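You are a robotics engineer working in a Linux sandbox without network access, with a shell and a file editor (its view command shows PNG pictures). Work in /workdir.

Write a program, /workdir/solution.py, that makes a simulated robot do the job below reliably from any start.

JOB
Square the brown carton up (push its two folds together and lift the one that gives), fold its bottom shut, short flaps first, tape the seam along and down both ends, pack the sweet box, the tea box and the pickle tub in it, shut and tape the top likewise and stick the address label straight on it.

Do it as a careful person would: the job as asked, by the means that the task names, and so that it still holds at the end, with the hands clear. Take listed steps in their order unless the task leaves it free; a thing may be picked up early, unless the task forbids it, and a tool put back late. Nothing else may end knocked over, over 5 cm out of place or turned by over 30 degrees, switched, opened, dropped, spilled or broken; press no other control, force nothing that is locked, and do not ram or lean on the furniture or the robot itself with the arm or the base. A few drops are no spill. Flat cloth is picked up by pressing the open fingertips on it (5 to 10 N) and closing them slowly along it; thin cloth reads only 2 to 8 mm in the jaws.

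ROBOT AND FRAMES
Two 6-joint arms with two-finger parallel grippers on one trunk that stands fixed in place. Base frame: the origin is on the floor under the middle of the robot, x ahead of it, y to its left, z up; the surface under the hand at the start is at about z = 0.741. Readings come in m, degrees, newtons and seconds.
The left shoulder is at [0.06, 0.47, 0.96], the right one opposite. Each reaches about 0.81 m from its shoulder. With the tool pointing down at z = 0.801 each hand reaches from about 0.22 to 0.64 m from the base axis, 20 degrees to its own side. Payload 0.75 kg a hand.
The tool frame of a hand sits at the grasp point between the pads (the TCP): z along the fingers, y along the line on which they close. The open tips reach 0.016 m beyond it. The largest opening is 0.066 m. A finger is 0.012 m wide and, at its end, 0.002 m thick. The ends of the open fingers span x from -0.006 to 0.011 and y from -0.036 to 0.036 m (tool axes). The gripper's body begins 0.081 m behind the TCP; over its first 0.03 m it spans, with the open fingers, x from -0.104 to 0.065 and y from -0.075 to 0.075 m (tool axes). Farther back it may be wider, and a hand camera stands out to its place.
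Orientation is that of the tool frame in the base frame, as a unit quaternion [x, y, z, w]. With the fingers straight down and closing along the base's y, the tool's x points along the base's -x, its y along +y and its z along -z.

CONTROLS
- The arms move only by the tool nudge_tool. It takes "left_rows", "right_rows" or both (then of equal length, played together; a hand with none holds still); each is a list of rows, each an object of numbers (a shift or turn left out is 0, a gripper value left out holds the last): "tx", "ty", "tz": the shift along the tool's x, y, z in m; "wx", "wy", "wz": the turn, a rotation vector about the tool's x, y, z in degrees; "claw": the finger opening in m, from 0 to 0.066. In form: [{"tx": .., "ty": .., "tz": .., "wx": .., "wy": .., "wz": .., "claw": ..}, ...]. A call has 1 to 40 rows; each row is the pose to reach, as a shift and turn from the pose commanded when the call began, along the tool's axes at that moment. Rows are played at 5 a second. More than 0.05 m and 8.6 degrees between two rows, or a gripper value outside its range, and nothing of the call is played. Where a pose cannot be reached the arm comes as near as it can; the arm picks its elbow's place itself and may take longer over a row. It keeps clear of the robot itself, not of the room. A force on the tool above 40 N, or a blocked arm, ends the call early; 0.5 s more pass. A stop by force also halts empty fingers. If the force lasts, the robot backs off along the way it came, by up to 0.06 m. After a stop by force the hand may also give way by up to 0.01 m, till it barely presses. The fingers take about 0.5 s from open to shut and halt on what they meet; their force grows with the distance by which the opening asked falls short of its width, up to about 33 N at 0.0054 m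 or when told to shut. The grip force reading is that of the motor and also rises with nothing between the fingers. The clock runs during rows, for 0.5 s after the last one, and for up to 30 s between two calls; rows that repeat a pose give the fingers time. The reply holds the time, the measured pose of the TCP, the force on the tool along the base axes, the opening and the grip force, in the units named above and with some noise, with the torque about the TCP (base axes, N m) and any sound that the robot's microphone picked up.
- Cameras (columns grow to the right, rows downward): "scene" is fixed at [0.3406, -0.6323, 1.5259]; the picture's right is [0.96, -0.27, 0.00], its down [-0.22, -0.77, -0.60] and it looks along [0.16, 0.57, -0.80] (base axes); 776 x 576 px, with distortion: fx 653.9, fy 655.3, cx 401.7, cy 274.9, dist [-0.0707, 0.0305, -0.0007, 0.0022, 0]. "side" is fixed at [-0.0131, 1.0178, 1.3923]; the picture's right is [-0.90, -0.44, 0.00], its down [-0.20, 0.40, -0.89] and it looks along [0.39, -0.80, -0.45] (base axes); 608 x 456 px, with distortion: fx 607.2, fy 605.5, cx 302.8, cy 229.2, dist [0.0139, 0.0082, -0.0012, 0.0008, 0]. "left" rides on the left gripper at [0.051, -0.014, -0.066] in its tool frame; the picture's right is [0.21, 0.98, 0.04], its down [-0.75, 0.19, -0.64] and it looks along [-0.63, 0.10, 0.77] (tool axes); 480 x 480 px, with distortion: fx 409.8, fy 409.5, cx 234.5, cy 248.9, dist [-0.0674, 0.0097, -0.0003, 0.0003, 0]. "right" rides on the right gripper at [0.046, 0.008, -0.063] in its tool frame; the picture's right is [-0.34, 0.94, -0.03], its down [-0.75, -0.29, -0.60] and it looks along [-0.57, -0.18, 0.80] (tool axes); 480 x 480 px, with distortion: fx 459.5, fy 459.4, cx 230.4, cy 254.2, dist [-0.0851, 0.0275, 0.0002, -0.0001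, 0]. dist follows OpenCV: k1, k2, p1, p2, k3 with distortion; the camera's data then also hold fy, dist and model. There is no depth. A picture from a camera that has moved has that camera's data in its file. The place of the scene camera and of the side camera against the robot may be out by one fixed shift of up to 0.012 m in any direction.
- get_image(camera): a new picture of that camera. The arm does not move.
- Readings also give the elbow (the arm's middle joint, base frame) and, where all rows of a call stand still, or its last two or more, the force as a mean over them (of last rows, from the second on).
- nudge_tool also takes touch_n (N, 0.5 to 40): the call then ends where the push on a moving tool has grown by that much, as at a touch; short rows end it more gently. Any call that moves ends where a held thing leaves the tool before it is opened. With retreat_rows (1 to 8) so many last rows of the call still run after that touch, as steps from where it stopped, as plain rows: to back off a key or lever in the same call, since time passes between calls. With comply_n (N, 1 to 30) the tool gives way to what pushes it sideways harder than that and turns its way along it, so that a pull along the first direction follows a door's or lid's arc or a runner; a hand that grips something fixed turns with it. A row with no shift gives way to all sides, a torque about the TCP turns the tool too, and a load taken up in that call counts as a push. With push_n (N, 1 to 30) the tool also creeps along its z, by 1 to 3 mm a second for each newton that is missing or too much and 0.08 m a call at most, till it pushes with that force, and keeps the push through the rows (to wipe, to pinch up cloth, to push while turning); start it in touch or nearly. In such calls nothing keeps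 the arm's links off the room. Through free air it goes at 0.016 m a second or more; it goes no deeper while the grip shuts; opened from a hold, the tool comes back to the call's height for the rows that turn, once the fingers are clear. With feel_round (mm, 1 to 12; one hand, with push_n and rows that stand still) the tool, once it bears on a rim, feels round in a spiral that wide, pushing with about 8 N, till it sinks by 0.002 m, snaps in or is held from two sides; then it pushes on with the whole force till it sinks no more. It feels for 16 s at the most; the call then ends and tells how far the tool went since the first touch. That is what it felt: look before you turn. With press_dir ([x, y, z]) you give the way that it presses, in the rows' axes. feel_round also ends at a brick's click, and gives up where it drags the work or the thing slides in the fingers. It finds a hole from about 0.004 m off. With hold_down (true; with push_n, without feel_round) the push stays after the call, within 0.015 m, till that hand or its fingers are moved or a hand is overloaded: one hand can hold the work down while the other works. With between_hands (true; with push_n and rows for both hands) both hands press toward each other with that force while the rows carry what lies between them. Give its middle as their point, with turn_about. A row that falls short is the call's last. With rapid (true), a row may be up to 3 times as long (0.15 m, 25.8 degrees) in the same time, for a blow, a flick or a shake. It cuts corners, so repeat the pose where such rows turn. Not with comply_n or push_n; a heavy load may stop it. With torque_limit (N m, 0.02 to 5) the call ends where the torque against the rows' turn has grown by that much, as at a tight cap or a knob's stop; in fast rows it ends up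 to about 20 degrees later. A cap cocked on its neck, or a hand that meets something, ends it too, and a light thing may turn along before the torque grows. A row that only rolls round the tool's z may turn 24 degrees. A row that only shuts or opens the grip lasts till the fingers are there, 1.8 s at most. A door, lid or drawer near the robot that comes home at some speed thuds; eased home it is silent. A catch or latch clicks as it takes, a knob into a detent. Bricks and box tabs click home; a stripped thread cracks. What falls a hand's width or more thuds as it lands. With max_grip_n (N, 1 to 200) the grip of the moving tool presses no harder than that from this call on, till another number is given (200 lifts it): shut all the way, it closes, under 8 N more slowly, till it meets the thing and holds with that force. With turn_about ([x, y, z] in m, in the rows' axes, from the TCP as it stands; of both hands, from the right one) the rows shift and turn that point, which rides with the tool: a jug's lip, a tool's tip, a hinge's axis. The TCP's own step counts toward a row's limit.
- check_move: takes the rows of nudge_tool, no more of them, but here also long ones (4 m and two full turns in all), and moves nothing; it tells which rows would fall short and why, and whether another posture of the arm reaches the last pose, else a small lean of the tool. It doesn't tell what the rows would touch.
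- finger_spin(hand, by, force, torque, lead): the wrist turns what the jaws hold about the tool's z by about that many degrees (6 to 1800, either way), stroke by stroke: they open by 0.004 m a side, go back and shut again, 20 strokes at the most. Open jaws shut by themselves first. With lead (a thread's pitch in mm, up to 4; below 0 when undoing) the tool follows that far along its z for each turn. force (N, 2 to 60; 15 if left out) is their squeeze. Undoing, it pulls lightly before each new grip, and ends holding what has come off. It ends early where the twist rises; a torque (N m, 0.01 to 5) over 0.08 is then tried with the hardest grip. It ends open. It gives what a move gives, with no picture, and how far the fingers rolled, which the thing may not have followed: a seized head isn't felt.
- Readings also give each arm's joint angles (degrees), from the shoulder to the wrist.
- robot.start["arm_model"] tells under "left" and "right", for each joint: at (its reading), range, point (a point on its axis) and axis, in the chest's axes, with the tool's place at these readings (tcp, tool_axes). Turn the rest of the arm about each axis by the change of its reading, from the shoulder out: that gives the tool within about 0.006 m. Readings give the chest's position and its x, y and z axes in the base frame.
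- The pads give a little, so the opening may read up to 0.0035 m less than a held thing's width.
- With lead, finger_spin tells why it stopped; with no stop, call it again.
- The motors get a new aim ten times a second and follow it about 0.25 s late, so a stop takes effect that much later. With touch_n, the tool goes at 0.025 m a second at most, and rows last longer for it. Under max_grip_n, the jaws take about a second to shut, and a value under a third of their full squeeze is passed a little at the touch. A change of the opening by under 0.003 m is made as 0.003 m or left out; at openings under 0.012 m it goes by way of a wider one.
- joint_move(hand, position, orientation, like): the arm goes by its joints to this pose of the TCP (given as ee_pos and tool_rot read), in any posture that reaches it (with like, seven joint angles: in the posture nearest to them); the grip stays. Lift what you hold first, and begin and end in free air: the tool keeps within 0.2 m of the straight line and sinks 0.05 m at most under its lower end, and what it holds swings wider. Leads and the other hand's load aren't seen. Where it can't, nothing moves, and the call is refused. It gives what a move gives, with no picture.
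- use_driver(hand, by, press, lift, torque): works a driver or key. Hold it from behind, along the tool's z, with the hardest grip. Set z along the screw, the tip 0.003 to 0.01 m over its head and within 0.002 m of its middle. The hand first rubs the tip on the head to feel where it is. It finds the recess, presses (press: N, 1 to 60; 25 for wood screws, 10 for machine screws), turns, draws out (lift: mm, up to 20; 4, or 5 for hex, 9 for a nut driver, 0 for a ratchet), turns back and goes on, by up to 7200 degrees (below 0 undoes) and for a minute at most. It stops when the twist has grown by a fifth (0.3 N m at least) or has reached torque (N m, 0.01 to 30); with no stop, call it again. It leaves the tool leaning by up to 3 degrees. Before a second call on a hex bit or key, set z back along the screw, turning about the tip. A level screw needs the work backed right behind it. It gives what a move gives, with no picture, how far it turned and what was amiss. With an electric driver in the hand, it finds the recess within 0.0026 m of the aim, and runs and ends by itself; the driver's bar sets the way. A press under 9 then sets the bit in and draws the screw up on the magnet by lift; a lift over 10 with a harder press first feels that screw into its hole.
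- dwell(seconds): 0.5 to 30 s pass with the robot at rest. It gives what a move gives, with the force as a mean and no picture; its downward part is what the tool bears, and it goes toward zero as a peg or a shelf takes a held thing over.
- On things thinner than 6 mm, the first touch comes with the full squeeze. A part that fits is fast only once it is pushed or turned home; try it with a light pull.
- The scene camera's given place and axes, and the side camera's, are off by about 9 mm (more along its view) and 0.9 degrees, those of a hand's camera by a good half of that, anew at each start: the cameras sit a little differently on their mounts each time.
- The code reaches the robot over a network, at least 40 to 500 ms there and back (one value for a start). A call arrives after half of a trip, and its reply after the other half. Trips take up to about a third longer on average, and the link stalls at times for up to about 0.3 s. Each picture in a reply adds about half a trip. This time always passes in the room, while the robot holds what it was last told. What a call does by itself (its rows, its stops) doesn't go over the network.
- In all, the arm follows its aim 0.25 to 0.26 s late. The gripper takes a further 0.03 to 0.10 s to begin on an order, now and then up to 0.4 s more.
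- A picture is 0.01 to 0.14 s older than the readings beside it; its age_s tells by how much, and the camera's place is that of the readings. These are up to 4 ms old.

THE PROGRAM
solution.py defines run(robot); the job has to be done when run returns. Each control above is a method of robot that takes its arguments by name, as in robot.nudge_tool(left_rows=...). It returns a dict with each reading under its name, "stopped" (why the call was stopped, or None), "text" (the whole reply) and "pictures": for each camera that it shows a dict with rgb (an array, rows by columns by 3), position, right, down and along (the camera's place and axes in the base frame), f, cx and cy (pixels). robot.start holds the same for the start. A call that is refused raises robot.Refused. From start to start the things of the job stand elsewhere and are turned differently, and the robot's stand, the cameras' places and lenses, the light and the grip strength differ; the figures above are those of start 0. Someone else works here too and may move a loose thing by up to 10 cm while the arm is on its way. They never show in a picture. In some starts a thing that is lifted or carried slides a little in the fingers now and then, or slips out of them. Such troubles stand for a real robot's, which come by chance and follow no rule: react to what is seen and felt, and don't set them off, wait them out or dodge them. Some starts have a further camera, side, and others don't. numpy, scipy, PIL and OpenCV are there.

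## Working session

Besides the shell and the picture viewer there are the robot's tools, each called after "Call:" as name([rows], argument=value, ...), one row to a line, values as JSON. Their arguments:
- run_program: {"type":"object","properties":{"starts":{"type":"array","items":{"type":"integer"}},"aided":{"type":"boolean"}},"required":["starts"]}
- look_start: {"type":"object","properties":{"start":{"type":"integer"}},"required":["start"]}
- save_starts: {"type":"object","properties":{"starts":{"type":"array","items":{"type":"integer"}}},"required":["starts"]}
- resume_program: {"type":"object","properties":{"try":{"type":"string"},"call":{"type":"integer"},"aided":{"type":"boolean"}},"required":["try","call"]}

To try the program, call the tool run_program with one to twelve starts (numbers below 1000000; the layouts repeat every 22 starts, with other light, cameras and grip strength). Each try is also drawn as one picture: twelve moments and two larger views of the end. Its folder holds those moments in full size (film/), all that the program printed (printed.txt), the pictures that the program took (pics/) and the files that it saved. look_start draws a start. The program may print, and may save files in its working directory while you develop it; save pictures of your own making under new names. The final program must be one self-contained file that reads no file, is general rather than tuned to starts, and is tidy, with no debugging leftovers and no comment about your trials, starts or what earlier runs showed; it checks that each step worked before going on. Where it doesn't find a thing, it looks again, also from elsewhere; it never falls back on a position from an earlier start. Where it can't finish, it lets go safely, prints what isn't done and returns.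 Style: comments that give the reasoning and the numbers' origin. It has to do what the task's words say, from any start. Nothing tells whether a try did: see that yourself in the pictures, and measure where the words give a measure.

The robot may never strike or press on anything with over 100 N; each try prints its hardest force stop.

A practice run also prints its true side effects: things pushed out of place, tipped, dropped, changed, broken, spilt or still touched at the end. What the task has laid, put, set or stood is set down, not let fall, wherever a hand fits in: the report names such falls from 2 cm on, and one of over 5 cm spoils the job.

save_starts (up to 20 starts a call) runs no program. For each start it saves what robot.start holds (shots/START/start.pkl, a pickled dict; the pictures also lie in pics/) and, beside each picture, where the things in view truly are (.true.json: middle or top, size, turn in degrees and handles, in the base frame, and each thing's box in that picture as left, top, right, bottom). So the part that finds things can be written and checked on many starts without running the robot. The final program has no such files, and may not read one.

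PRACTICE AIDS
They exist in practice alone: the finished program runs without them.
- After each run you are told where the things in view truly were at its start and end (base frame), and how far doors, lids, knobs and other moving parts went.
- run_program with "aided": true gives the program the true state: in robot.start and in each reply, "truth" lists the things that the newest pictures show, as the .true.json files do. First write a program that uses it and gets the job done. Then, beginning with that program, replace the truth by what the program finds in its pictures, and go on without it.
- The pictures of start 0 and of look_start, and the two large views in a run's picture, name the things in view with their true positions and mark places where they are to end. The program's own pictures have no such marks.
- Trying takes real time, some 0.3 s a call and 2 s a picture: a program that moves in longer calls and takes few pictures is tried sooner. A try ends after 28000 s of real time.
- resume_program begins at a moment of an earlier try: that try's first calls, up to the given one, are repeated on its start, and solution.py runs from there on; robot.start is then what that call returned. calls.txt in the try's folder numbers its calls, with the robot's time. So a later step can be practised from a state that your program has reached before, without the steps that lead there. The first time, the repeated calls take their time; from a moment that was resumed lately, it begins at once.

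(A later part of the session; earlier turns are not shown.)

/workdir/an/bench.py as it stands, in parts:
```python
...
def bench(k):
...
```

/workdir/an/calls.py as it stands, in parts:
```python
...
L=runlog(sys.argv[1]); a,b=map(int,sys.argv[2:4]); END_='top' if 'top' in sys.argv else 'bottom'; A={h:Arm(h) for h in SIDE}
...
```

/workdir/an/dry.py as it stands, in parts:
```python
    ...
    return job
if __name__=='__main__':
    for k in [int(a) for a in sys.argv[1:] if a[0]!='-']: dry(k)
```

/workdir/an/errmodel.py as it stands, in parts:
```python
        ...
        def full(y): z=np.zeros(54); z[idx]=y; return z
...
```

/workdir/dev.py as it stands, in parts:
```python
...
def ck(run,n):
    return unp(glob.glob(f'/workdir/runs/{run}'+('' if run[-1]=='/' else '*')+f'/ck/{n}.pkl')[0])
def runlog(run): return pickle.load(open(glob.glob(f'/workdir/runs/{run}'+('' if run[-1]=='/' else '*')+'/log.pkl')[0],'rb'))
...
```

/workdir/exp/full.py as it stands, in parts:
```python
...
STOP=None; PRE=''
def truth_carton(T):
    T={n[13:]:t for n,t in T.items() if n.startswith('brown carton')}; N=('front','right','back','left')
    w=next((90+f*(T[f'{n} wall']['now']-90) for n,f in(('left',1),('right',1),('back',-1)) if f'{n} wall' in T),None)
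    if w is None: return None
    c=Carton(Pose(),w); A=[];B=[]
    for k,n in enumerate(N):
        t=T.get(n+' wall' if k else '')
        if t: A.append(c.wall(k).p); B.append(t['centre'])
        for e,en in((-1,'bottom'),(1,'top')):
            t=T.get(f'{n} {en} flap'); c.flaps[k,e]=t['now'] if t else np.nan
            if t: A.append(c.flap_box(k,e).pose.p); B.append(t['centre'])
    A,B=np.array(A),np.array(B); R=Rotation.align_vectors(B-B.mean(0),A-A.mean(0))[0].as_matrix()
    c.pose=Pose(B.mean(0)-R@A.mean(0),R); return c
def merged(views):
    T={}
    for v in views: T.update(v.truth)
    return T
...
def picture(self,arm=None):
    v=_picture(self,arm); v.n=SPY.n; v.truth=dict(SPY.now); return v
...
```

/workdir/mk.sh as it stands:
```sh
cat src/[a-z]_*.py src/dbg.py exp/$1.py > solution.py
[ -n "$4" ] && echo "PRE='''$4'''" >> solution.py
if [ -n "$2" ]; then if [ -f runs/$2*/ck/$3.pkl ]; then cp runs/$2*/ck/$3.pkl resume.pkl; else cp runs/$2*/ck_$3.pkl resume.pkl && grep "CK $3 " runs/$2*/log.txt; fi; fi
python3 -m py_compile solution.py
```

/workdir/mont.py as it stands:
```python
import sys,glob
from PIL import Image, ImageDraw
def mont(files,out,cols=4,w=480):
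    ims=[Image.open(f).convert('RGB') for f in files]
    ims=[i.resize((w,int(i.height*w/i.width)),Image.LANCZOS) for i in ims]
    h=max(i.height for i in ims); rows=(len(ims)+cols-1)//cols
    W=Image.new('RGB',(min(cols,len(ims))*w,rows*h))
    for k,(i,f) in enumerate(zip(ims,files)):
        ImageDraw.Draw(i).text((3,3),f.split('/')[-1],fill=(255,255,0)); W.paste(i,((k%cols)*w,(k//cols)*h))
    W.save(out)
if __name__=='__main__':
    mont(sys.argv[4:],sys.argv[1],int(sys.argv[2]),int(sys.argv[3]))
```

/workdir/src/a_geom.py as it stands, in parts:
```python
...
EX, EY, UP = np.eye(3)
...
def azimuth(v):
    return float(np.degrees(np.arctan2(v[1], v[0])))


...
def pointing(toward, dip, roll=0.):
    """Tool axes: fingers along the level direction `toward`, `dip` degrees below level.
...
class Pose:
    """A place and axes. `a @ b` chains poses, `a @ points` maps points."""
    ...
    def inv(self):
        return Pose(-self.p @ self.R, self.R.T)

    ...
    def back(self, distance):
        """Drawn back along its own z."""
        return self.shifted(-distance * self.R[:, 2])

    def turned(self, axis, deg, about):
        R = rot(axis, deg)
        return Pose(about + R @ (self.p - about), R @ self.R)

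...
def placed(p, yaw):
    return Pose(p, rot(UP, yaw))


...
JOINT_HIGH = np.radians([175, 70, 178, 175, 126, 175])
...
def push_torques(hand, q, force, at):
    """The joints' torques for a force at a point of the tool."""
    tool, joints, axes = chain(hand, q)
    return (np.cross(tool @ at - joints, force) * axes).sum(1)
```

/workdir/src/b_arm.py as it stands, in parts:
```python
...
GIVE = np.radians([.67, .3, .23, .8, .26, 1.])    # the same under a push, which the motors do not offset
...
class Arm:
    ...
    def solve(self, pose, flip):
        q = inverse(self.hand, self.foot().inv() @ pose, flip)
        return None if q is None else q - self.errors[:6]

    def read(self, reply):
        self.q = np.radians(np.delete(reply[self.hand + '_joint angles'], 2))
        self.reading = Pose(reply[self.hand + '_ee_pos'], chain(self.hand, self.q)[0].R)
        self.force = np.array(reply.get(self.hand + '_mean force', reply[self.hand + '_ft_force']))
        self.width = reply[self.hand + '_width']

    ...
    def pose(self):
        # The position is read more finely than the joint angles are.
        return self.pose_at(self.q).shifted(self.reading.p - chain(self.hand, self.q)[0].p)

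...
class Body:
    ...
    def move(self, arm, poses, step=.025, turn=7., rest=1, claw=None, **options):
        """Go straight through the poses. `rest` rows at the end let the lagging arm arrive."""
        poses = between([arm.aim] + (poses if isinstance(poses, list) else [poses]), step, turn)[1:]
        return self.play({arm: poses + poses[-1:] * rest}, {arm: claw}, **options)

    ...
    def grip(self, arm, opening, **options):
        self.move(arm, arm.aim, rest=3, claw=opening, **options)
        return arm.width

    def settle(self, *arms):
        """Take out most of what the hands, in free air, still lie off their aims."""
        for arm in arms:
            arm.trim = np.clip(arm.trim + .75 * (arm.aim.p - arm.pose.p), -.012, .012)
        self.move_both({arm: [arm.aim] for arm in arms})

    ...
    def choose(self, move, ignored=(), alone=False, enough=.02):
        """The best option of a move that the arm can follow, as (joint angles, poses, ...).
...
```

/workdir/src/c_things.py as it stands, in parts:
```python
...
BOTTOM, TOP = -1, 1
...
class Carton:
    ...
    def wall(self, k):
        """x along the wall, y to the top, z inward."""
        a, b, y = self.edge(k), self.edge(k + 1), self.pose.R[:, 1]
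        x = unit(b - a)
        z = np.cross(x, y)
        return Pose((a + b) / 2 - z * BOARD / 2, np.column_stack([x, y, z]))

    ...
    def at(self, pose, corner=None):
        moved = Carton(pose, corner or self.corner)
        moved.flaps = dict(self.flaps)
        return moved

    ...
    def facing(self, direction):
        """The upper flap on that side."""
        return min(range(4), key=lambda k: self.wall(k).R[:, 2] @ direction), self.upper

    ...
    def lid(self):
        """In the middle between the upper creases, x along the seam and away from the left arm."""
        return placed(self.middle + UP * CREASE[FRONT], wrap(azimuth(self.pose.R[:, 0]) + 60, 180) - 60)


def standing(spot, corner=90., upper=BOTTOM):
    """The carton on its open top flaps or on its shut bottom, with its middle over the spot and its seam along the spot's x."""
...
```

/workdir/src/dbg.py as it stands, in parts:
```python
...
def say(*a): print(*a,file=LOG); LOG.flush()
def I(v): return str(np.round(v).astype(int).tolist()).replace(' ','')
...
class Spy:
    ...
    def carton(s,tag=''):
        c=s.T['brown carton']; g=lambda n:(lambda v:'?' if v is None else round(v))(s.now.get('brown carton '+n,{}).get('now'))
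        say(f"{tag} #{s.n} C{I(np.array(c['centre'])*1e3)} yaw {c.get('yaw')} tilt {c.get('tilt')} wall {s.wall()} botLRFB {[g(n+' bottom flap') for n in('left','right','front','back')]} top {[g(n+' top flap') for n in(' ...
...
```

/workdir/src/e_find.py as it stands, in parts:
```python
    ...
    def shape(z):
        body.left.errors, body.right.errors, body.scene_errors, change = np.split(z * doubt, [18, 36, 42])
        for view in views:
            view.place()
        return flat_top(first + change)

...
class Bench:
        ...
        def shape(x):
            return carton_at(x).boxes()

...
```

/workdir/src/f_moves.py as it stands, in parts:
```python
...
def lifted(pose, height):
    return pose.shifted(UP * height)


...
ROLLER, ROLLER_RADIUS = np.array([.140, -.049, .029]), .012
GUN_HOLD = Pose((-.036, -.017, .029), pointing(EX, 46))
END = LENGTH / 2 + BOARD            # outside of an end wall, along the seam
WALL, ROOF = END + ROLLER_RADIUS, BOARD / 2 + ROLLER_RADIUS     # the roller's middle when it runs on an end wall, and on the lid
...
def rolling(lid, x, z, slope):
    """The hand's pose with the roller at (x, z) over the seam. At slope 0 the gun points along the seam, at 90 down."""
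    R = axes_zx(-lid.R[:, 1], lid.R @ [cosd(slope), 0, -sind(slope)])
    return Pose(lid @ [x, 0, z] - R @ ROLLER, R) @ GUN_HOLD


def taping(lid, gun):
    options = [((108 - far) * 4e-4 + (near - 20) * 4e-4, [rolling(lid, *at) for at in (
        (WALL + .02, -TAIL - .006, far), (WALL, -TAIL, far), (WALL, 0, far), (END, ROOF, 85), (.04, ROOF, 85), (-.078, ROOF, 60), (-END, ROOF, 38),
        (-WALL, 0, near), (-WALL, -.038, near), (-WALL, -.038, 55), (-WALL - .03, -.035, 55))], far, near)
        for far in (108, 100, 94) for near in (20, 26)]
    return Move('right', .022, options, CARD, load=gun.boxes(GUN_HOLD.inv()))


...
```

View /workdir/v/a.png

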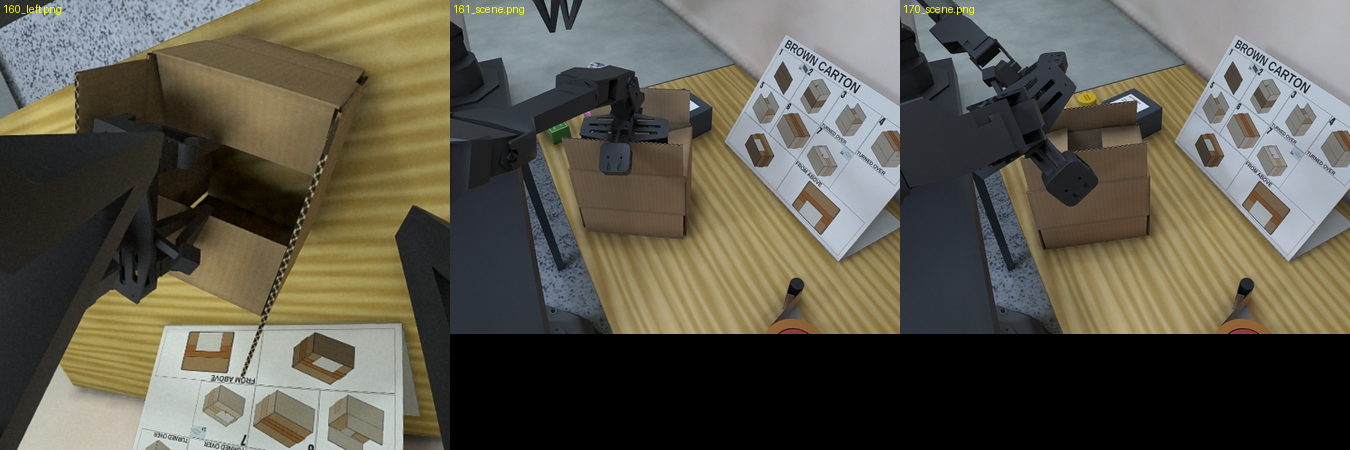

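```bash
cd /workdir && cat > an/ingun.py <<'EOF'
"""true centre of the held thing minus predicted, in gun axes"""
from dev import *
run,a,b=sys.argv[1],int(sys.argv[2]),int(sys.argv[3]); L={e['n']:e for e in runlog(run)}
for n in range(a,b+1):
    if L[n]['kind']=='get_image': continue
    _,_,job=ck(run,n); g=job.right.pose@GUN_HOLD.inv(); t={t['name']:t for t in L[n]['reply'].get('truth') or []}.get('red tape gun')
    print(n,L[n]['kind'][0],L[n]['reply']['time'],t and I(g.inv()@job.G.inv()@np.array(t['centre'])*1e3-[0,0,29]),'w',job.right.width,L[n]['reply']['right_grip_force'],'gx',g.R[:,0].round(1),L[n]['reply'].get('heard') or '')
EOF
./py an/ingun.py 060_start16/ 208 223; ./py an/calls.py 060_start13/ 56 67 tea | cut -c1-150 | sed 's/C\[.*\] tea/tea/'; ls runs/060_start16 runs/060_start16/film | tr '\n' ' '
```

```text
208 j 403.1 [1,0,-7] w 0.0218 21.0 gx [-0.3  0.1 -0.9] 
209 n 404.3 [0,0,-6] w 0.0218 21.4 gx [-0.3  0.1 -0.9] 
210 n 408.9 [0,3,-6] w 0.023 21.3 gx [-0.3  0.2 -0.9] 
211 n 411.3 [0,2,-6] w 0.023 21.2 gx [-0.3  0.2 -0.9] 
212 n 414.1 [2,0,-7] w 0.0218 21.0 gx [-0.3  0.1 -0.9] 
213 n 415.3 [2,-1,-7] w 0.0218 21.0 gx [-0.3  0.1 -0.9] 
214 n 420.3 [1,3,-6] w 0.0237 20.6 gx [-0.3  0.2 -0.9] 
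215 n 422.7 [1,4,-6] w 0.0242 20.9 gx [-0.3  0.2 -0.9] 
216 n 425.5 [6,0,-5] w 0.0218 20.7 gx [-0.3  0.1 -0.9] 
217 n 426.7 [5,0,-5] w 0.0218 20.5 gx [-0.3  0.1 -0.9] 
218 n 431.9 [3,8,-5] w 0.027 20.9 gx [-0.3  0.2 -0.9] 
219 n 434.3 [3,8,-4] w 0.0272 20.5 gx [-0.3  0.2 -0.9] 
220 n 437.3 [11,0,0] w 0.0219 21.6 gx [-0.3  0.1 -1. ] 
221 n 438.4 [11,0,-1] w 0.0219 21.2 gx [-0.3  0.1 -1. ] 
222 n 443.7 [8,11,1] w 0.0278 21.2 gx [-0.3  0.2 -0.9] 
223 n 446.1 [8,11,2] w 0.028 21.3 gx [-0.3  0.2 -0.9] rip
56 j l0 [522,275,833] F[-6,1,0] w66 tea[557,237,761] y132 t0  
57 g left tea[557,237,761] y132 t0  
58 n l4 [555,238,793] F[-7,2,1] w66 tea[557,237,761] y132 t0  
59 n l2 [557,237,792] F[-6,4,1] w66 tea[557,237,761] y132 t0  
60 n l4 [560,235,765] F[1,-1,2] w66 tea[557,237,761] y132 t0  
61 n l4 [559,235,762] F[-1,0,2] w51 tea[558,238,761] y132 t0  
62 n l6 [526,272,832] F[0,0,1] w34 tea[551,242,761] y128 t0  stopped in row 6 (left hand): the held thing left th
63 j l0 [548,304,832] F[-7,2,0] w13 tea[551,242,761] y128 t0  
64 n l4 [594,289,792] F[-7,2,1] w0 tea[551,242,761] y128 t0  
65 n l3 [597,287,778] F[1,-1,2] w0 tea[551,242,761] y128 t0  
66 n l2 [594,288,774] F[2,0,2] w0 tea[551,242,761] y128 t0  
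67 n l4 [594,289,759] F[1,-1,2] w0 tea[551,242,761] y128 t0  
runs/060_start16: calls.txt ck ck_s0.pkl ck_s1.pkl ck_s2.pkl ck_s3.pkl ck_s4.pkl ck_s5.pkl ck_s6.pkl ck_s7.pkl film film.png log.pkl log.txt p pics printed.txt solution.py tr  runs/060_start16/film: 00_0s.png 01_7s.png 02_29s.png 03_83s.png 04_109s.png 05_137s.png 06_173s.png 07_213s.png 08_268s.png 09_339s.png 10_382s.png 11_446s.png 
```

```bash
cd /workdir && ./py an/ingun.py 060_start16/ 199 207; ./py an/ingun.py 060_start5/ 169 177 | cut -c1-60; ./py an/calls.py 060_start16/ 202 205 gun | sed 's/C\[.*\] gun/gun/'; grep -n -A14 "^BODY = " src/a_geom.py; for s in 1 3 5 13 14 16; do ./py -c "
from dev import *
print(max(e['reply'].get('right_grip_force',0) for e in runlog('060_start$s/')),max(e['reply'].get('left_grip_force',0) for e in runlog('060_start$s/')),end='; ')"; done
```

```text
199 j 388.2 [48,-4,-100] w 0.04 0.0 gx [ 1.  0. -0.] 
201 n 391.3 [1,-2,0] w 0.04 0.2 gx [1. 0. 0.] 
202 n 392.4 [-1,-2,0] w 0.04 0.0 gx [1. 0. 0.] 
203 n 394.2 [-1,-2,0] w 0.0222 20.5 gx [1. 0. 0.] 
204 n 396.2 [-2,0,-6] w 0.0218 21.3 gx [ 1.  0. -0.] 
205 j 397.9 [2,-5,-2] w 0.0218 21.0 gx [ 1.  -0.2  0. ] 
206 j 399.1 [-2,0,-5] w 0.0218 21.2 gx [ 0.9 -0.4  0. ] 
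207 j 401.2 [-2,0,-7] w 0.0218 21.1 gx [ 0.4 -0.5 -0.7] 
170 n 356.9 [-2,0,1] w 0.04 0.0 gx [ 0.8  0.5 -0. ] 
171 n 358.2 [-3,1,1] w 0.04 0.0 gx [0.8 0.5 0. ] 
172 n 360.1 [-2,0,1] w 0.0216 32.8 gx [ 0.8  0.5 -0. ] 
173 n 362.4 [-3,0,1] w 0.0216 32.8 gx [ 0.8  0.5 -0. ] 
174 j 365.4 [-2,0,2] w 0.0216 32.8 gx [-0.3  0.8 -0.4] 
175 j 367.6 [-2,0,0] w 0.0217 33.1 gx [-0.3 -0.3 -0.9] 
176 j 369.3 [-2,-1,-1] w 0.0217 32.6 gx [-0.3  0.2 -1. ] 
177 n 370.6 [-2,-1,0] w 0.0217 32.4 gx [-0.3  0.2 -1. ] 
202 n r2 [615,-510,751] F[-5,0,2] w40 gun[645,-498,761] y-3 t0  
203 n r4 [616,-510,751] F[-3,-1,2] w22 gun[645,-499,761] y-3 t0  
204 n r6 [592,-508,809] F[6,0,-9] w22 gun[621,-495,812] y2 t12  
205 j r0 [655,-507,877] F[-6,-1,-1] w22 gun[690,-504,887] y-12 t7  
187:BODY = [Box(Pose(), *extents) for extents in (
188-    ((-.022, .017), (-.076, .076), (-.100, -.076)),
189-    ((.040, .066), (-.028, .028), (-.096, -.064)),
190-    ((.015, .050), (-.020, .020), (-.108, -.085)),
191-    ((-.104, -.060), (-.024, .024), (-.111, -.092)),
192-    ((-.118, -.060), (-.024, .024), (-.138, -.111)),
193-    ((-.062, -.020), (-.015, .015), (-.138, -.110)),
194-    ((-.040, .020), (-.036, .036), (-.138, -.100)),
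195-    ((-.030, .030), (-.040, .040), (-.225, -.138)))]
196-# A finger as three steps: x range, thickness, z range.
197-FINGER = (((-.008, .014), .010, (-.003, .016)), ((-.015, .018), .018, (-.021, -.003)), ((-.023, .021), .026, (-.076, -.021)))
198-TRUNK = [Box(Pose(), (-.4, .18), (-.6, .6), (.77, .835))] + [
199-    Box(Pose((.06, y, 0.)), (-.06, .06), (-.06, .06), (.83, .98)) for y in (-.47, .47)]
200-
201-
20.5 15.0; 33.6 26.1; 33.4 26.3; 0.2 25.6; 33.7 26.1; 21.7 17.1; 
```

```bash
cd /workdir; cat > /tmp/t.py <<'EOF'
import dev
from dev import *
from an.bench import bench
b,B=bench(0); b.things={'table':b.things['table']}
sub=open('src/f_moves.py').read()
for up in (BOTTOM,TOP):
  for yaw in (-10,-25,-40):
    print('upper',up,'yaw',yaw,' cols y=-.26..+.06; 1=dip46 2=dip34')
    for x in np.arange(.34,.55,.03):
        s=''
        for y in np.arange(-.26,.061,.02):
            k=0
            for bit,dip in((1,46),(2,34)):
                dev.GUN_HOLD=Pose((-.036, -.017, .029), pointing(EX, dip))
                with suppress(Failed): b.choose(taping(standing(placed((x,y,.741),yaw),upper=up).lid,B.gun),alone=True,enough=.006); k+=bit
            s+='.123'[k]
        print(f'{x:.2f} {s}',end=' | ')
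    print()
EOF
./py /tmp/t.py
```

```text
upper -1 yaw -10  cols y=-.26..+.06; 1=dip46 2=dip34
0.34 333333333331111.. | 0.37 3333333331111.... | 0.40 3333311111....... | 0.43 11111............ | 0.46 ................. | 0.49 ................. | 0.52 ................. | 0.55 ................. | 
upper -1 yaw -25  cols y=-.26..+.06; 1=dip46 2=dip34
0.34 33333333333333311 | 0.37 33333333333333111 | 0.40 3333333333331111. | 0.43 3333333331111.... | 0.46 3331111111....... | 0.49 11111............ | 0.52 ................. | 0.55 ................. | 
upper -1 yaw -40  cols y=-.26..+.06; 1=dip46 2=dip34
0.34 333333333311..... | 0.37 333333333311..... | 0.40 333333333311..... | 0.43 333333333311..... | 0.46 333333333311..... | 0.49 333333331111..... | 0.52 1111111111....... | 0.55 1111............. | 
upper 1 yaw -10  cols y=-.26..+.06; 1=dip46 2=dip34
0.34 ................. | 0.37 233333333333111.. | 0.40 2222333333111.... | 0.43 222222.111....... | 0.46 ................. | 0.49 ................. | 0.52 ................. | 0.55 ................. | 
upper 1 yaw -25  cols y=-.26..+.06; 1=dip46 2=dip34
0.34 ................. | 0.37 33333333333333331 | 0.40 33333333333333311 | 0.43 3333333333333111. | 0.46 33333333331111... | 0.49 2333311111....... | 0.52 ..111............ | 0.55 ................. | 
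upper 1 yaw -40  cols y=-.26..+.06; 1=dip46 2=dip34
0.34 333333333311..... | 0.37 333333333311..... | 0.40 3333333333311.... | 0.43 3333333333311.... | 0.46 3333333333311.... | 0.49 3333333333311.... | 0.52 3333333331111.... | 0.55 33311111111...... | 
```

```bash
cd /workdir && cat exp/full.py > exp/g1.py && cat >> exp/g1.py <<'EOF'
def main(job):
    body,right,bench=job.body,job.right,job.bench
    for x,z,dip,N in((-.036,.029,46,200),(-.036,.021,46,200),(-.036,.017,46,200),(-.042,.021,46,200),(-.036,.021,42,200),(-.036,.021,46,12)):
        t=SPY.T['red tape gun']; g=job.G.inv()@placed(t['centre'],t['yaw']); g=placed((*g.p[:2],bench.height),azimuth(g.R[:,0]))
        H=Pose((x,-.017,z),pointing(EX,dip)); hold=g@H
        body.move(right,[hold.back(.03),hold],step=.012); body.settle(right); body.grip(right,0.,max_grip_n=N)
        def rep(tag):
            bench.sight.picture(right); t=SPY.T['red tape gun']; r=right.pose
            say(x,z,dip,N,tag,SPY.n,'tcp in gun',I(g.inv()@r.p*1e3),'dip',round(np.degrees(np.arcsin(-r.R[2,2]))),'centre',I((r@H.inv()).inv()@job.G.inv()@np.array(t['centre'])*1e3-[0,0,29]),'tilt',t['tilt'],'w',right.width)
        rep('shut'); body.move(right,lifted(hold,.06),step=.01,rest=5); rep('up'); bench.sight.picture()
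        body.move(right,hold,step=.008); body.grip(right,.04,max_grip_n=200); body.move(right,hold.back(.03)); bench.sight.picture(right)
EOF
sh mk.sh g1 060_start16 199
```

```text
(no output)
```

Call:
resume_program(try="060_start16", call=199, aided=true)

```text
start 16: the program ran to its end; ended at 388 s after 0 calls; force stops 0; side effects: parcel back bottom is still touched; parcel front bottom is still touched; picture: runs/061_start16/film.png
truly, at the start (base frame, m): brown carton middle [0.504, -0.144, 0.734], turned -103.0 degrees; sweet box middle [0.345, 0.173, 0.75], turned -94.0 degrees; brown carton inside top [0.461, -0.134, 0.811], turned -103.0 degrees; tea box middle [0.336, 0.026, 0.752], turned -63.0 degrees; pickle tub middle [0.407, 0.035, 0.752], turned 170.0 degrees; address label middle [0.514, 0.153, 0.808], turned -80.0 degrees; label feeder middle [0.539, 0.158, 0.77], turned -80.0 degrees; brown carton left bottom flap middle [0.428, -0.095, 0.741], turned to 0.0 degrees (shut 90.0, open 0.0); brown carton front bottom flap middle [0.418, -0.124, 0.734], turned to 0.0 degrees (shut 90.0, open 0.0); brown carton back bottom flap middle [0.384, -0.27, 0.743], turned to 0.0 degrees (shut 90.0, open 0.0); brown carton left wall middle [0.511, -0.114, 0.741], turned to 2.0 degrees (shut 90.0, open 0.0); brown carton right bottom flap middle [0.381, -0.3, 0.737], turned to -0.0 degrees (shut 90.0, open 0.0); brown carton back wall middle [0.471, -0.29, 0.743], turned to 178.0 degrees (shut 90.0, open 0.0); brown carton right wall middle [0.464, -0.319, 0.737], turned to 2.0 degrees (shut 90.0, open 0.0); brown carton left top flap middle [0.594, -0.133, 0.741], turned to 0.0 degrees (shut 90.0, open 0.0); brown carton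 front top flap middle [0.591, -0.164, 0.734], turned to 0.0 degrees (shut 90.0, open 0.0)
truly, at the end (base frame, m): brown carton middle [0.378, -0.155, 0.859], turned -26.0 degrees; sweet box middle [0.555, 0.308, 0.75], turned -17.0 degrees; brown carton inside top [0.412, -0.086, 0.903], turned -26.0 degrees; tea box middle [0.406, 0.299, 0.752], turned -171.0 degrees; pickle tub middle [0.259, 0.262, 0.752], turned 48.0 degrees; address label middle [0.514, 0.153, 0.808], turned -80.0 degrees; brown carton left bottom flap middle [0.352, -0.058, 0.898], turned to 101.9 degrees (shut 90.0, open 0.0); brown carton left wall middle [0.32, -0.04, 0.859], turned to 87.3 degrees (shut 90.0, open 0.0); brown carton back bottom flap middle [0.435, -0.054, 0.909], turned to 90.7 degrees (shut 90.0, open 0.0); brown carton front bottom flap middle [0.395, -0.12, 0.909], turned to 90.6 degrees (shut 90.0, open 0.0); brown carton back wall middle [0.453, -0.02, 0.859], turned to 92.7 degrees (shut 90.0, open 0.0); brown carton right bottom flap middle [0.478, -0.117, 0.897], turned to 102.4 degrees (shut 90.0, open 0.0); red tape gun middle [0.645, -0.498, 0.761], turned -3.0 degrees; brown carton left top flap middle [0.319, -0.039, 0.774], turned to -1.3 degrees (shut 90.0, open 0.0); brown carton back top flap middle [0.452, -0.02, 0.77], turned to 0.9 degrees (shut 90.0, open 0.0); brown carton front top flap middle [0.38, -0.151, 0.77], turned to 6.2 degrees (shut 90.0, open 0.0)
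truly, parts that move: brown carton left bottom flap turns from 90 (shut) to 0 (open) degrees: 0 at the start, -0.6 to 117.2 on the way, 101.9 at the end; brown carton front bottom flap turns from 90 (shut) to 0 (open) degrees: 0 at the start, -3.3 to 90.7 on the way, 90.6 at the end; brown carton back bottom flap turns from 90 (shut) to 0 (open) degrees: 0 at the start, -13.4 to 90.8 on the way, 90.7 at the end; brown carton left wall turns from 90 (shut) to 0 (open) degrees: 2 at the start, 2 to 135 on the way, 87.3 at the end; brown carton right bottom flap turns from 90 (shut) to 0 (open) degrees: -0 at the start, -0 to 107.8 on the way, 102.4 at the end; brown carton back wall turns from 90 (shut) to 0 (open) degrees: 178 at the start, 45 to 178 on the way, 92.7 at the end; brown carton right wall turns from 90 (shut) to 0 (open) degrees: 2 at the start, 2 to 135 on the way, 87.3 at the end; brown carton left top flap turns from 90 (shut) to 0 (open) degrees: 0 at the start, -1.3 to 0 on the way, -1.3 at the end
```

```bash
cd /workdir && cat runs/061*/log.txt; ls runs/061*/p | tr '\n' ' '
```

```text
EXC 199 Failed('an arm does not reach') move>play | [] 
real 0ls: cannot access 'runs/061*/p': No such file or directory
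```

```bash
cd /workdir && python3 - <<'EOF'
s=open('exp/g1.py').read()
s=s.replace("hold=g@H\n","g=g.turned(UP,azimuth(right.aim.R[:,2])-azimuth(g.R[:,0]),g@H.p); hold=g@H\n")
open('exp/g1.py','w').write(s)
EOF
sh mk.sh g1 060_start16 199; ./py - <<'EOF'
from dev import *
n,T,job=ck('060_start16',199); right=job.right; t=T['red tape gun']; print(np.degrees(right.q),np.degrees(JOINT_HIGH))
g=job.G.inv()@placed(t['centre'],t['yaw']); g=placed((*g.p[:2],job.bench.height),azimuth(g.R[:,0]))
for dip in(46,42):
    H=Pose((-.036,-.017,.021),pointing(EX,dip)); g=g.turned(UP,azimuth(right.aim.R[:,2])-azimuth(g.R[:,0]),g@H.p); print(np.degrees(right.solve(g@H,right.flipped)))
EOF
```

```text
[  -6.6   18.6  118.4  -83.1   -8.2 -108. ] [175.  70. 178. 175. 126. 175.]
[  -5.69   40.51  106.66  -28.9   -14.52 -161.77]
[  -5.9    41.2   108.61  -21.82  -20.85 -169.02]
```

Call:
resume_program(try="060_start16", call=199, aided=true)

```text
start 16: the program ran to its end; ended at 481 s after 66 calls; force stops 0; side effects: parcel back bottom is still touched; parcel front bottom is still touched; picture: runs/062_start16/film.png
truly, at the start (base frame, m): brown carton middle [0.504, -0.144, 0.734], turned -103.0 degrees; sweet box middle [0.345, 0.173, 0.75], turned -94.0 degrees; brown carton inside top [0.461, -0.134, 0.811], turned -103.0 degrees; tea box middle [0.336, 0.026, 0.752], turned -63.0 degrees; pickle tub middle [0.407, 0.035, 0.752], turned 170.0 degrees; address label middle [0.514, 0.153, 0.808], turned -80.0 degrees; label feeder middle [0.539, 0.158, 0.77], turned -80.0 degrees; brown carton left bottom flap middle [0.428, -0.095, 0.741], turned to 0.0 degrees (shut 90.0, open 0.0); brown carton front bottom flap middle [0.418, -0.124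, 0.734], turned to 0.0 degrees (shut 90.0, open 0.0); brown carton back bottom flap middle [0.384, -0.27, 0.743], turned to 0.0 degrees (shut 90.0, open 0.0); brown carton left wall middle [0.511, -0.114, 0.741], turned to 2.0 degrees (shut 90.0, open 0.0); brown carton right bottom flap middle [0.381, -0.3, 0.737], turned to -0.0 degrees (shut 90.0, open 0.0); brown carton back wall middle [0.471, -0.29, 0.743], turned to 178.0 degrees (shut 90.0, open 0.0); brown carton right wall middle [0.464, -0.319, 0.737], turned to 2.0 degrees (shut 90.0, open 0.0); brown carton left top flap middle [0.594, -0.133, 0.741], turned to 0.0 degrees (shut 90.0, open 0.0); brown carton front top flap middle [0.591, -0.164, 0.734], turned to 0.0 degrees (shut 90.0, open 0.0)
truly, at the end (base frame, m): brown carton middle [0.378, -0.156, 0.858], turned -26.0 degrees; sweet box middle [0.555, 0.308, 0.75], turned -17.0 degrees; brown carton inside top [0.412, -0.087, 0.903], turned -26.0 degrees; tea box middle [0.406, 0.299, 0.752], turned -171.0 degrees; pickle tub middle [0.259, 0.262, 0.752], turned 48.0 degrees; address label middle [0.514, 0.153, 0.808], turned -80.0 degrees; brown carton left bottom flap middle [0.353, -0.059, 0.901], turned to 96.4 degrees (shut 90.0, open 0.0); brown carton left wall middle [0.319, -0.041, 0.859], turned to 87.4 degrees (shut 90.0, open 0.0); red tape gun middle [0.64, -0.489, 0.761], turned 2.0 degrees; brown carton back bottom flap middle [0.435, -0.056, 0.909], turned to 90.5 degrees (shut 90.0, open 0.0); brown carton front bottom flap middle [0.395, -0.122, 0.909], turned to 90.5 degrees (shut 90.0, open 0.0); brown carton back wall middle [0.452, -0.021, 0.859], turned to 92.6 degrees (shut 90.0, open 0.0); brown carton right bottom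 flap middle [0.477, -0.118, 0.901], turned to 96.9 degrees (shut 90.0, open 0.0); brown carton left top flap middle [0.319, -0.04, 0.774], turned to -1.2 degrees (shut 90.0, open 0.0); brown carton back top flap middle [0.452, -0.021, 0.77], turned to 0.1 degrees (shut 90.0, open 0.0); brown carton front top flap middle [0.38, -0.151, 0.77], turned to 6.9 degrees (shut 90.0, open 0.0)
truly, parts that move: brown carton left bottom flap turns from 90 (shut) to 0 (open) degrees: 0 at the start, 0 to 101.9 on the way, 96.4 at the end; brown carton front bottom flap turns from 90 (shut) to 0 (open) degrees: 0 at the start, 0 to 90.6 on the way, 90.5 at the end; brown carton back bottom flap turns from 90 (shut) to 0 (open) degrees: 0 at the start, 0 to 90.7 on the way, 90.5 at the end; brown carton left wall turns from 90 (shut) to 0 (open) degrees: 2 at the start, 2 to 87.4 on the way, 87.4 at the end; brown carton right bottom flap turns from 90 (shut) to 0 (open) degrees: -0 at the start, -0 to 102.4 on the way, 96.9 at the end; brown carton back wall turns from 90 (shut) to 0 (open) degrees: 178 at the start, 92.6 to 178 on the way, 92.6 at the end; brown carton right wall turns from 90 (shut) to 0 (open) degrees: 2 at the start, 2 to 87.3 on the way, 87.3 at the end; brown carton left top flap turns from 90 (shut) to 0 (open) degrees: 0 at the start, -1.3 to 0 on the way, -1.2 at the end
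```

```bash
cd /workdir && cat runs/062*/log.txt; ls runs/062*/p | head -8 | tr '\n' ' '; python3 mont.py v/a.png 4 360 $(ls runs/062*/p/* | sed -n '1,3p;6p')
```

```text
-0.036 0.029 46 200 shut 203 tcp in gun [-35,-18,29] dip 46 centre [1,-2,0] tilt 0 w 0.0226
-0.036 0.029 46 200 up 205 tcp in gun [-40,-18,75] dip 48 centre [-1,1,-6] tilt 12 w 0.0218
-0.036 0.021 46 200 shut 214 tcp in gun [-35,-17,20] dip 46 centre [-1,0,1] tilt 0 w 0.0219
-0.036 0.021 46 200 up 216 tcp in gun [-42,-16,67] dip 48 centre [0,0,-2] tilt 7 w 0.0219
-0.036 0.017 46 200 shut 225 tcp in gun [-35,-16,17] dip 46 centre [-1,-1,0] tilt 0 w 0.0219
-0.036 0.017 46 200 up 227 tcp in gun [-43,-16,63] dip 48 centre [0,0,-2] tilt 6 w 0.0219
-0.042 0.021 46 200 shut 236 tcp in gun [-42,-17,20] dip 46 centre [0,0,1] tilt 0 w 0.0219
-0.042 0.021 46 200 up 238 tcp in gun [-49,-16,67] dip 48 centre [1,0,-2] tilt 7 w 0.0219
-0.036 0.021 42 200 shut 247 tcp in gun [-35,-17,20] dip 42 centre [-1,0,1] tilt 0 w 0.0219
-0.036 0.021 42 200 up 249 tcp in gun [-41,-17,69] dip 44 centre [-1,0,-1] tilt 4 w 0.0219
-0.036 0.021 46 12 shut 258 tcp in gun [-36,-18,20] dip 46 centre [-1,0,1] tilt 0 w 0.0221
-0.036 0.021 46 12 up 260 tcp in gun [-41,-16,70] dip 48 centre [1,0,-3] tilt 8 w 0.0219
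real 114
203_right.png 205_right.png 206_scene.png 210_right.png 214_right.png 216_right.png 217_scene.png 221_right.png 
```

View /workdir/v/a.png

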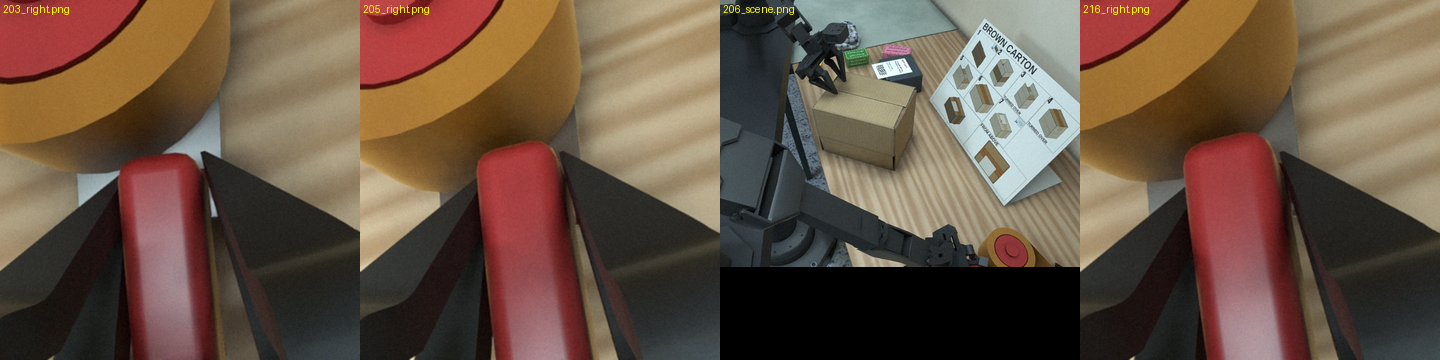

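```bash
cd /workdir; ./py - <<'EOF'
from dev import *
n,T,job=ck('060_start5',179); r=job.right; lid=job.bench.carton.lid; print(lid.p,azimuth(lid.R[:,0]),np.degrees(r.q),r.flipped)
for st in ((WALL,-.006,108),(WALL,0,108),(WALL,.002,108),(WALL-.002,ROOF+.005,90),(END,ROOF,85)):
    q=r.solve(rolling(lid,*st),r.flipped); print(st,None if q is None else np.degrees(q))
EOF
grep -n -A42 "^def inverse" src/a_geom.py
```

```text
[ 0.45 -0.07  0.92] -33.510601333712735 [ 17.1  42.1  35.6  42.5  74.  -31.6] False
(0.121, -0.006, 108) [ 16.16  42.77  35.61  40.95  73.9  -31.57]
(0.121, 0, 108) [ 16.16  43.4   33.27  40.66  75.19 -30.42]
(0.121, 0.002, 108) [ 16.16  43.64  32.43  40.56  75.65 -30.01]
(0.119, 0.019, 90) [ 24.97  26.25  54.78  25.96  59.52 -34.05]
(0.109, 0.014, 85) [ 28.89  21.38  63.26  20.73  52.59 -33.25]
229:def inverse(hand, pose, flip):
230-    """Joint angles for a pose, elbow up, with the wrist bent one way or (flip) the other."""
231-    s, w = -SIDE[hand], pose.p - HAND * pose.R[:, 2] - shoulder(hand)
232-    d = norm(w)
233-    if not .1 < d < UPPER_ARM + FOREARM - 1e-3:
234-        return None
235-    waist, slant = np.arctan2(w[1], w[0]), np.arctan2(np.hypot(w[0], w[1]), w[2])
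236-    q1 = slant - np.arccos((UPPER_ARM ** 2 + d * d - FOREARM ** 2) / (2 * UPPER_ARM * d)) - CRANK
237-    q2 = slant + np.arccos((FOREARM ** 2 + d * d - UPPER_ARM ** 2) / (2 * FOREARM * d)) - q1
238-    M = (turn_z(waist) @ turn_y(q1 + q2)).T @ pose.R
239-    k = -1. if flip else 1.
240-    return np.array([s * waist, q1, q2, s * np.arctan2(k * M[1, 2], k * M[0, 2]),
241-                     k * np.arccos(np.clip(M[2, 2], -1, 1)), s * np.arctan2(k * M[2, 1], -k * M[2, 0])])
242-
243-
244-def with_tip(point, R, tip=TIP):
245-    """The tool's pose that puts a point of the fingers at `point`."""
246-    return Pose(point - R @ tip, R)
247-
248-
249-@lru_cache(maxsize=None)
250-def finger_points(opening):
251-    """Points on both fingers, which widen from the tip; each row is z, x range, inner and outer face."""
252-    shape = np.array([[.0155, -.001, .010, 0, .002], [-.040, -.023, .021, .002, .026], [-.076, -.023, .021, .004, .026]])
253-    points = []
254-    for z in (.0155, .008, 0, -.01, -.02, -.03, -.04, -.055, -.07):
255-        x0, x1, y0, y1 = (np.interp(-z, -shape[:, 0], shape[:, k]) for k in range(1, 5))
256-        points += [(x, s * (opening / 2 + y), z) for x in (x0, (x0 + x1) / 2, x1) for y in (y0, y1) for s in (-1, 1)]
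257-    return np.array(points)
258-
259-
260-BODY_POINTS = np.concatenate([box.skin(.022) for box in BODY])
261-LINK_RADIUS = .036
262-
263-
264-def link_points(joints):
265-    """Points along the forearm and the outer half of the upper arm."""
266-    t = np.linspace(0, 1, 11)[:, None]
267-    return np.concatenate([joints[2] + t * (joints[3] - joints[2]), joints[2] + t[1:6] * (joints[1] - joints[2])])
268-
269-
270-def arm_boxes(hand, q, opening):
271-    tool, joints, axes = chain(hand, q)
```

```bash
cd /workdir && python3 - <<'EOF'
import cv2,numpy as np
ims=[]
for s in (5,16):
    im=cv2.imread(f'runs/060_start{s}/film.png'); print(im.shape); h=im.shape[0]; ims.append(im[-int(im.shape[1]*.375):])
cv2.imwrite('v/a.png',np.vstack(ims))
EOF
grep -h -i "heard" runs/040*/log.txt | head -3; grep -n "110\|FAR" exp/e2[4-6].py | cut -c1-220 | tail -4
```

```text
(1000, 1280, 3)
(1000, 1280, 3)
TEXT 140 ['heard: rip']
TEXT 142 ['heard: rip']
TEXT 143 ['heard: rip']
exp/e26.py:46:    for z,e,f in((-.04,110,4),(-.04,110,8),(-.04,110,12),(-.025,110,12),(-.005,110,12)):
```

View /workdir/v/a.png

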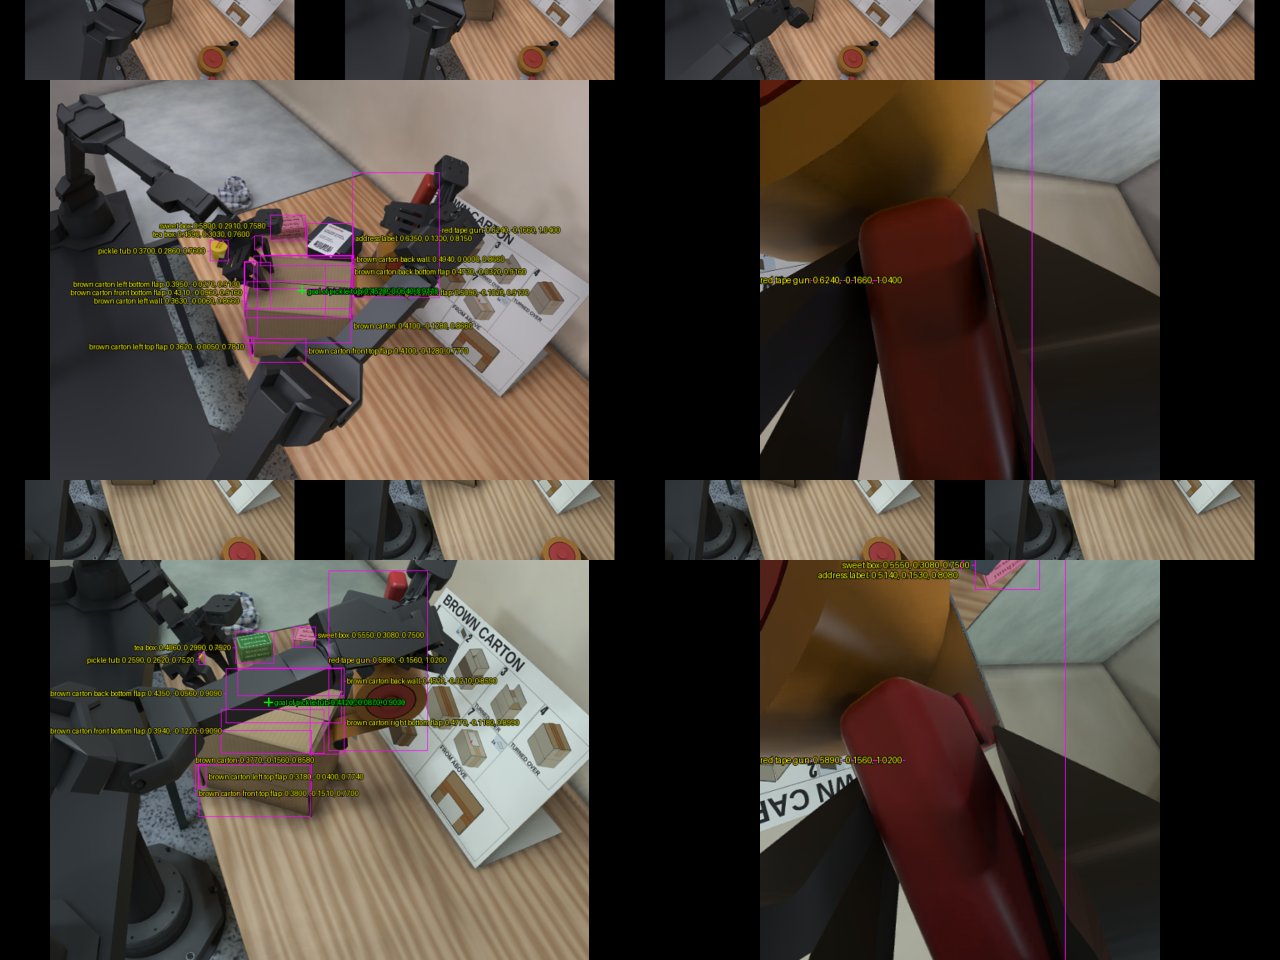

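```bash
cd /workdir && cat > an/tilt.py <<'EOF'
from dev import *
src=open('exp/full.py').read(); exec(src[src.index('def truth_carton'):src.index('def merged')])
def tilt(run,ns):
    L={e['n']:e for e in runlog(run)}
    for n in ns:
        _,T,job=ck(run,n); R=job.right; c=truth_carton(T); c=c.at(job.G.inv()@c.pose); lid=c.lid; g=R.pose@GUN_HOLD.inv(); at=lid.inv()@g@ROLLER
        w=c.wall(c.facing(lid.R[:,0]*np.sign(at[0]))[0]).R[:,2]; J=push_torques('right',R.q,w,GUN_HOLD.inv()@ROLLER); dq=R.aim_q-R.q
        print(run,n,'roller',I(at*1e3),'tilt',round(np.degrees(g.R[:,2]@w),1),'w',R.width,'N by joint',(dq/GIVE/J).round(0),'J',J.round(2),L[n]['reply'].get('heard') or '')
if __name__=='__main__':
    tilt('058',(193,194,195,368,369,370)); tilt('060_start5/',(177,178,179)); tilt('060_start16/',(210,211,215,219,222,223))
EOF
./py an/tilt.py
```

```text
058 193 roller [138,-1,-50] tilt 0.5 w 0.0217 N by joint [-1. 19. -7. -1. -1. -1.] J [0.51 0.07 0.21 0.21 0.26 0.12] 
058 194 roller [106,3,-55] tilt -0.2 w 0.0226 N by joint [ 7.  9. -6.  7.  8.  7.] J [0.51 0.07 0.22 0.21 0.26 0.12] 
058 195 roller [107,9,-3] tilt -0.4 w 0.0226 N by joint [  6.  45. -17.   6.  14.  12.] J [0.52 0.03 0.18 0.23 0.24 0.12] rip, rip
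058 368 roller [150,-5,-46] tilt -0.4 w 0.0217 N by joint [  0.  32. -30.  -1.   6.   4.] J [0.54 0.12 0.2  0.2  0.25 0.12] 
058 369 roller [114,1,-50] tilt -1.4 w 0.0221 N by joint [ 6.  5. 12.  7.  6.  4.] J [0.55 0.12 0.22 0.19 0.25 0.12] rip
058 370 roller [107,6,-1] tilt -2.1 w 0.0224 N by joint [  5. -11.   5.   5.   5.   8.] J [0.55 0.08 0.18 0.21 0.23 0.11] snap, rip, rip
060_start5/ 177 roller [144,2,-54] tilt -0.6 w 0.0217 N by joint [-0. 20. -6.  0. -1. -3.] J [0.56 0.06 0.17 0.23 0.22 0.11] 
060_start5/ 178 roller [106,12,-29] tilt -1.9 w 0.0225 N by joint [  6. -18.  12.   6.   5.   6.] J [0.57 0.04 0.16 0.23 0.22 0.11] 
060_start5/ 179 roller [105,11,5] tilt -1.9 w 0.0225 N by joint [  6. 128. -26.   6.  16.  10.] J [0.57 0.02 0.14 0.25 0.2  0.11] 
060_start16/ 210 roller [107,5,-22] tilt -1.6 w 0.023 N by joint [  7. -28.  17.   6.   7.   6.] J [0.52 0.06 0.21 0.21 0.25 0.12] 
060_start16/ 211 roller [106,4,10] tilt -2.0 w 0.023 N by joint [ 7. 10.  3.  6. 11. 12.] J [0.52 0.04 0.18 0.23 0.23 0.12] 
060_start16/ 215 roller [104,6,4] tilt -1.7 w 0.0242 N by joint [ 10.  35. -13.   9.  21.  13.] J [0.52 0.04 0.19 0.23 0.23 0.12] 
060_start16/ 219 roller [92,12,5] tilt -3.1 w 0.0272 N by joint [ 8.  3.  6.  9. 15. 14.] J [0.52 0.04 0.18 0.23 0.23 0.12] 
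060_start16/ 222 roller [86,13,-29] tilt -3.8 w 0.0278 N by joint [  7. -14.   1.   7.  10.  14.] J [0.52 0.06 0.2  0.21 0.24 0.12] 
060_start16/ 223 roller [85,14,7] tilt -4.0 w 0.028 N by joint [ 7. 15.  1.  5.  9. 14.] J [0.52 0.04 0.18 0.23 0.23 0.12] rip
```

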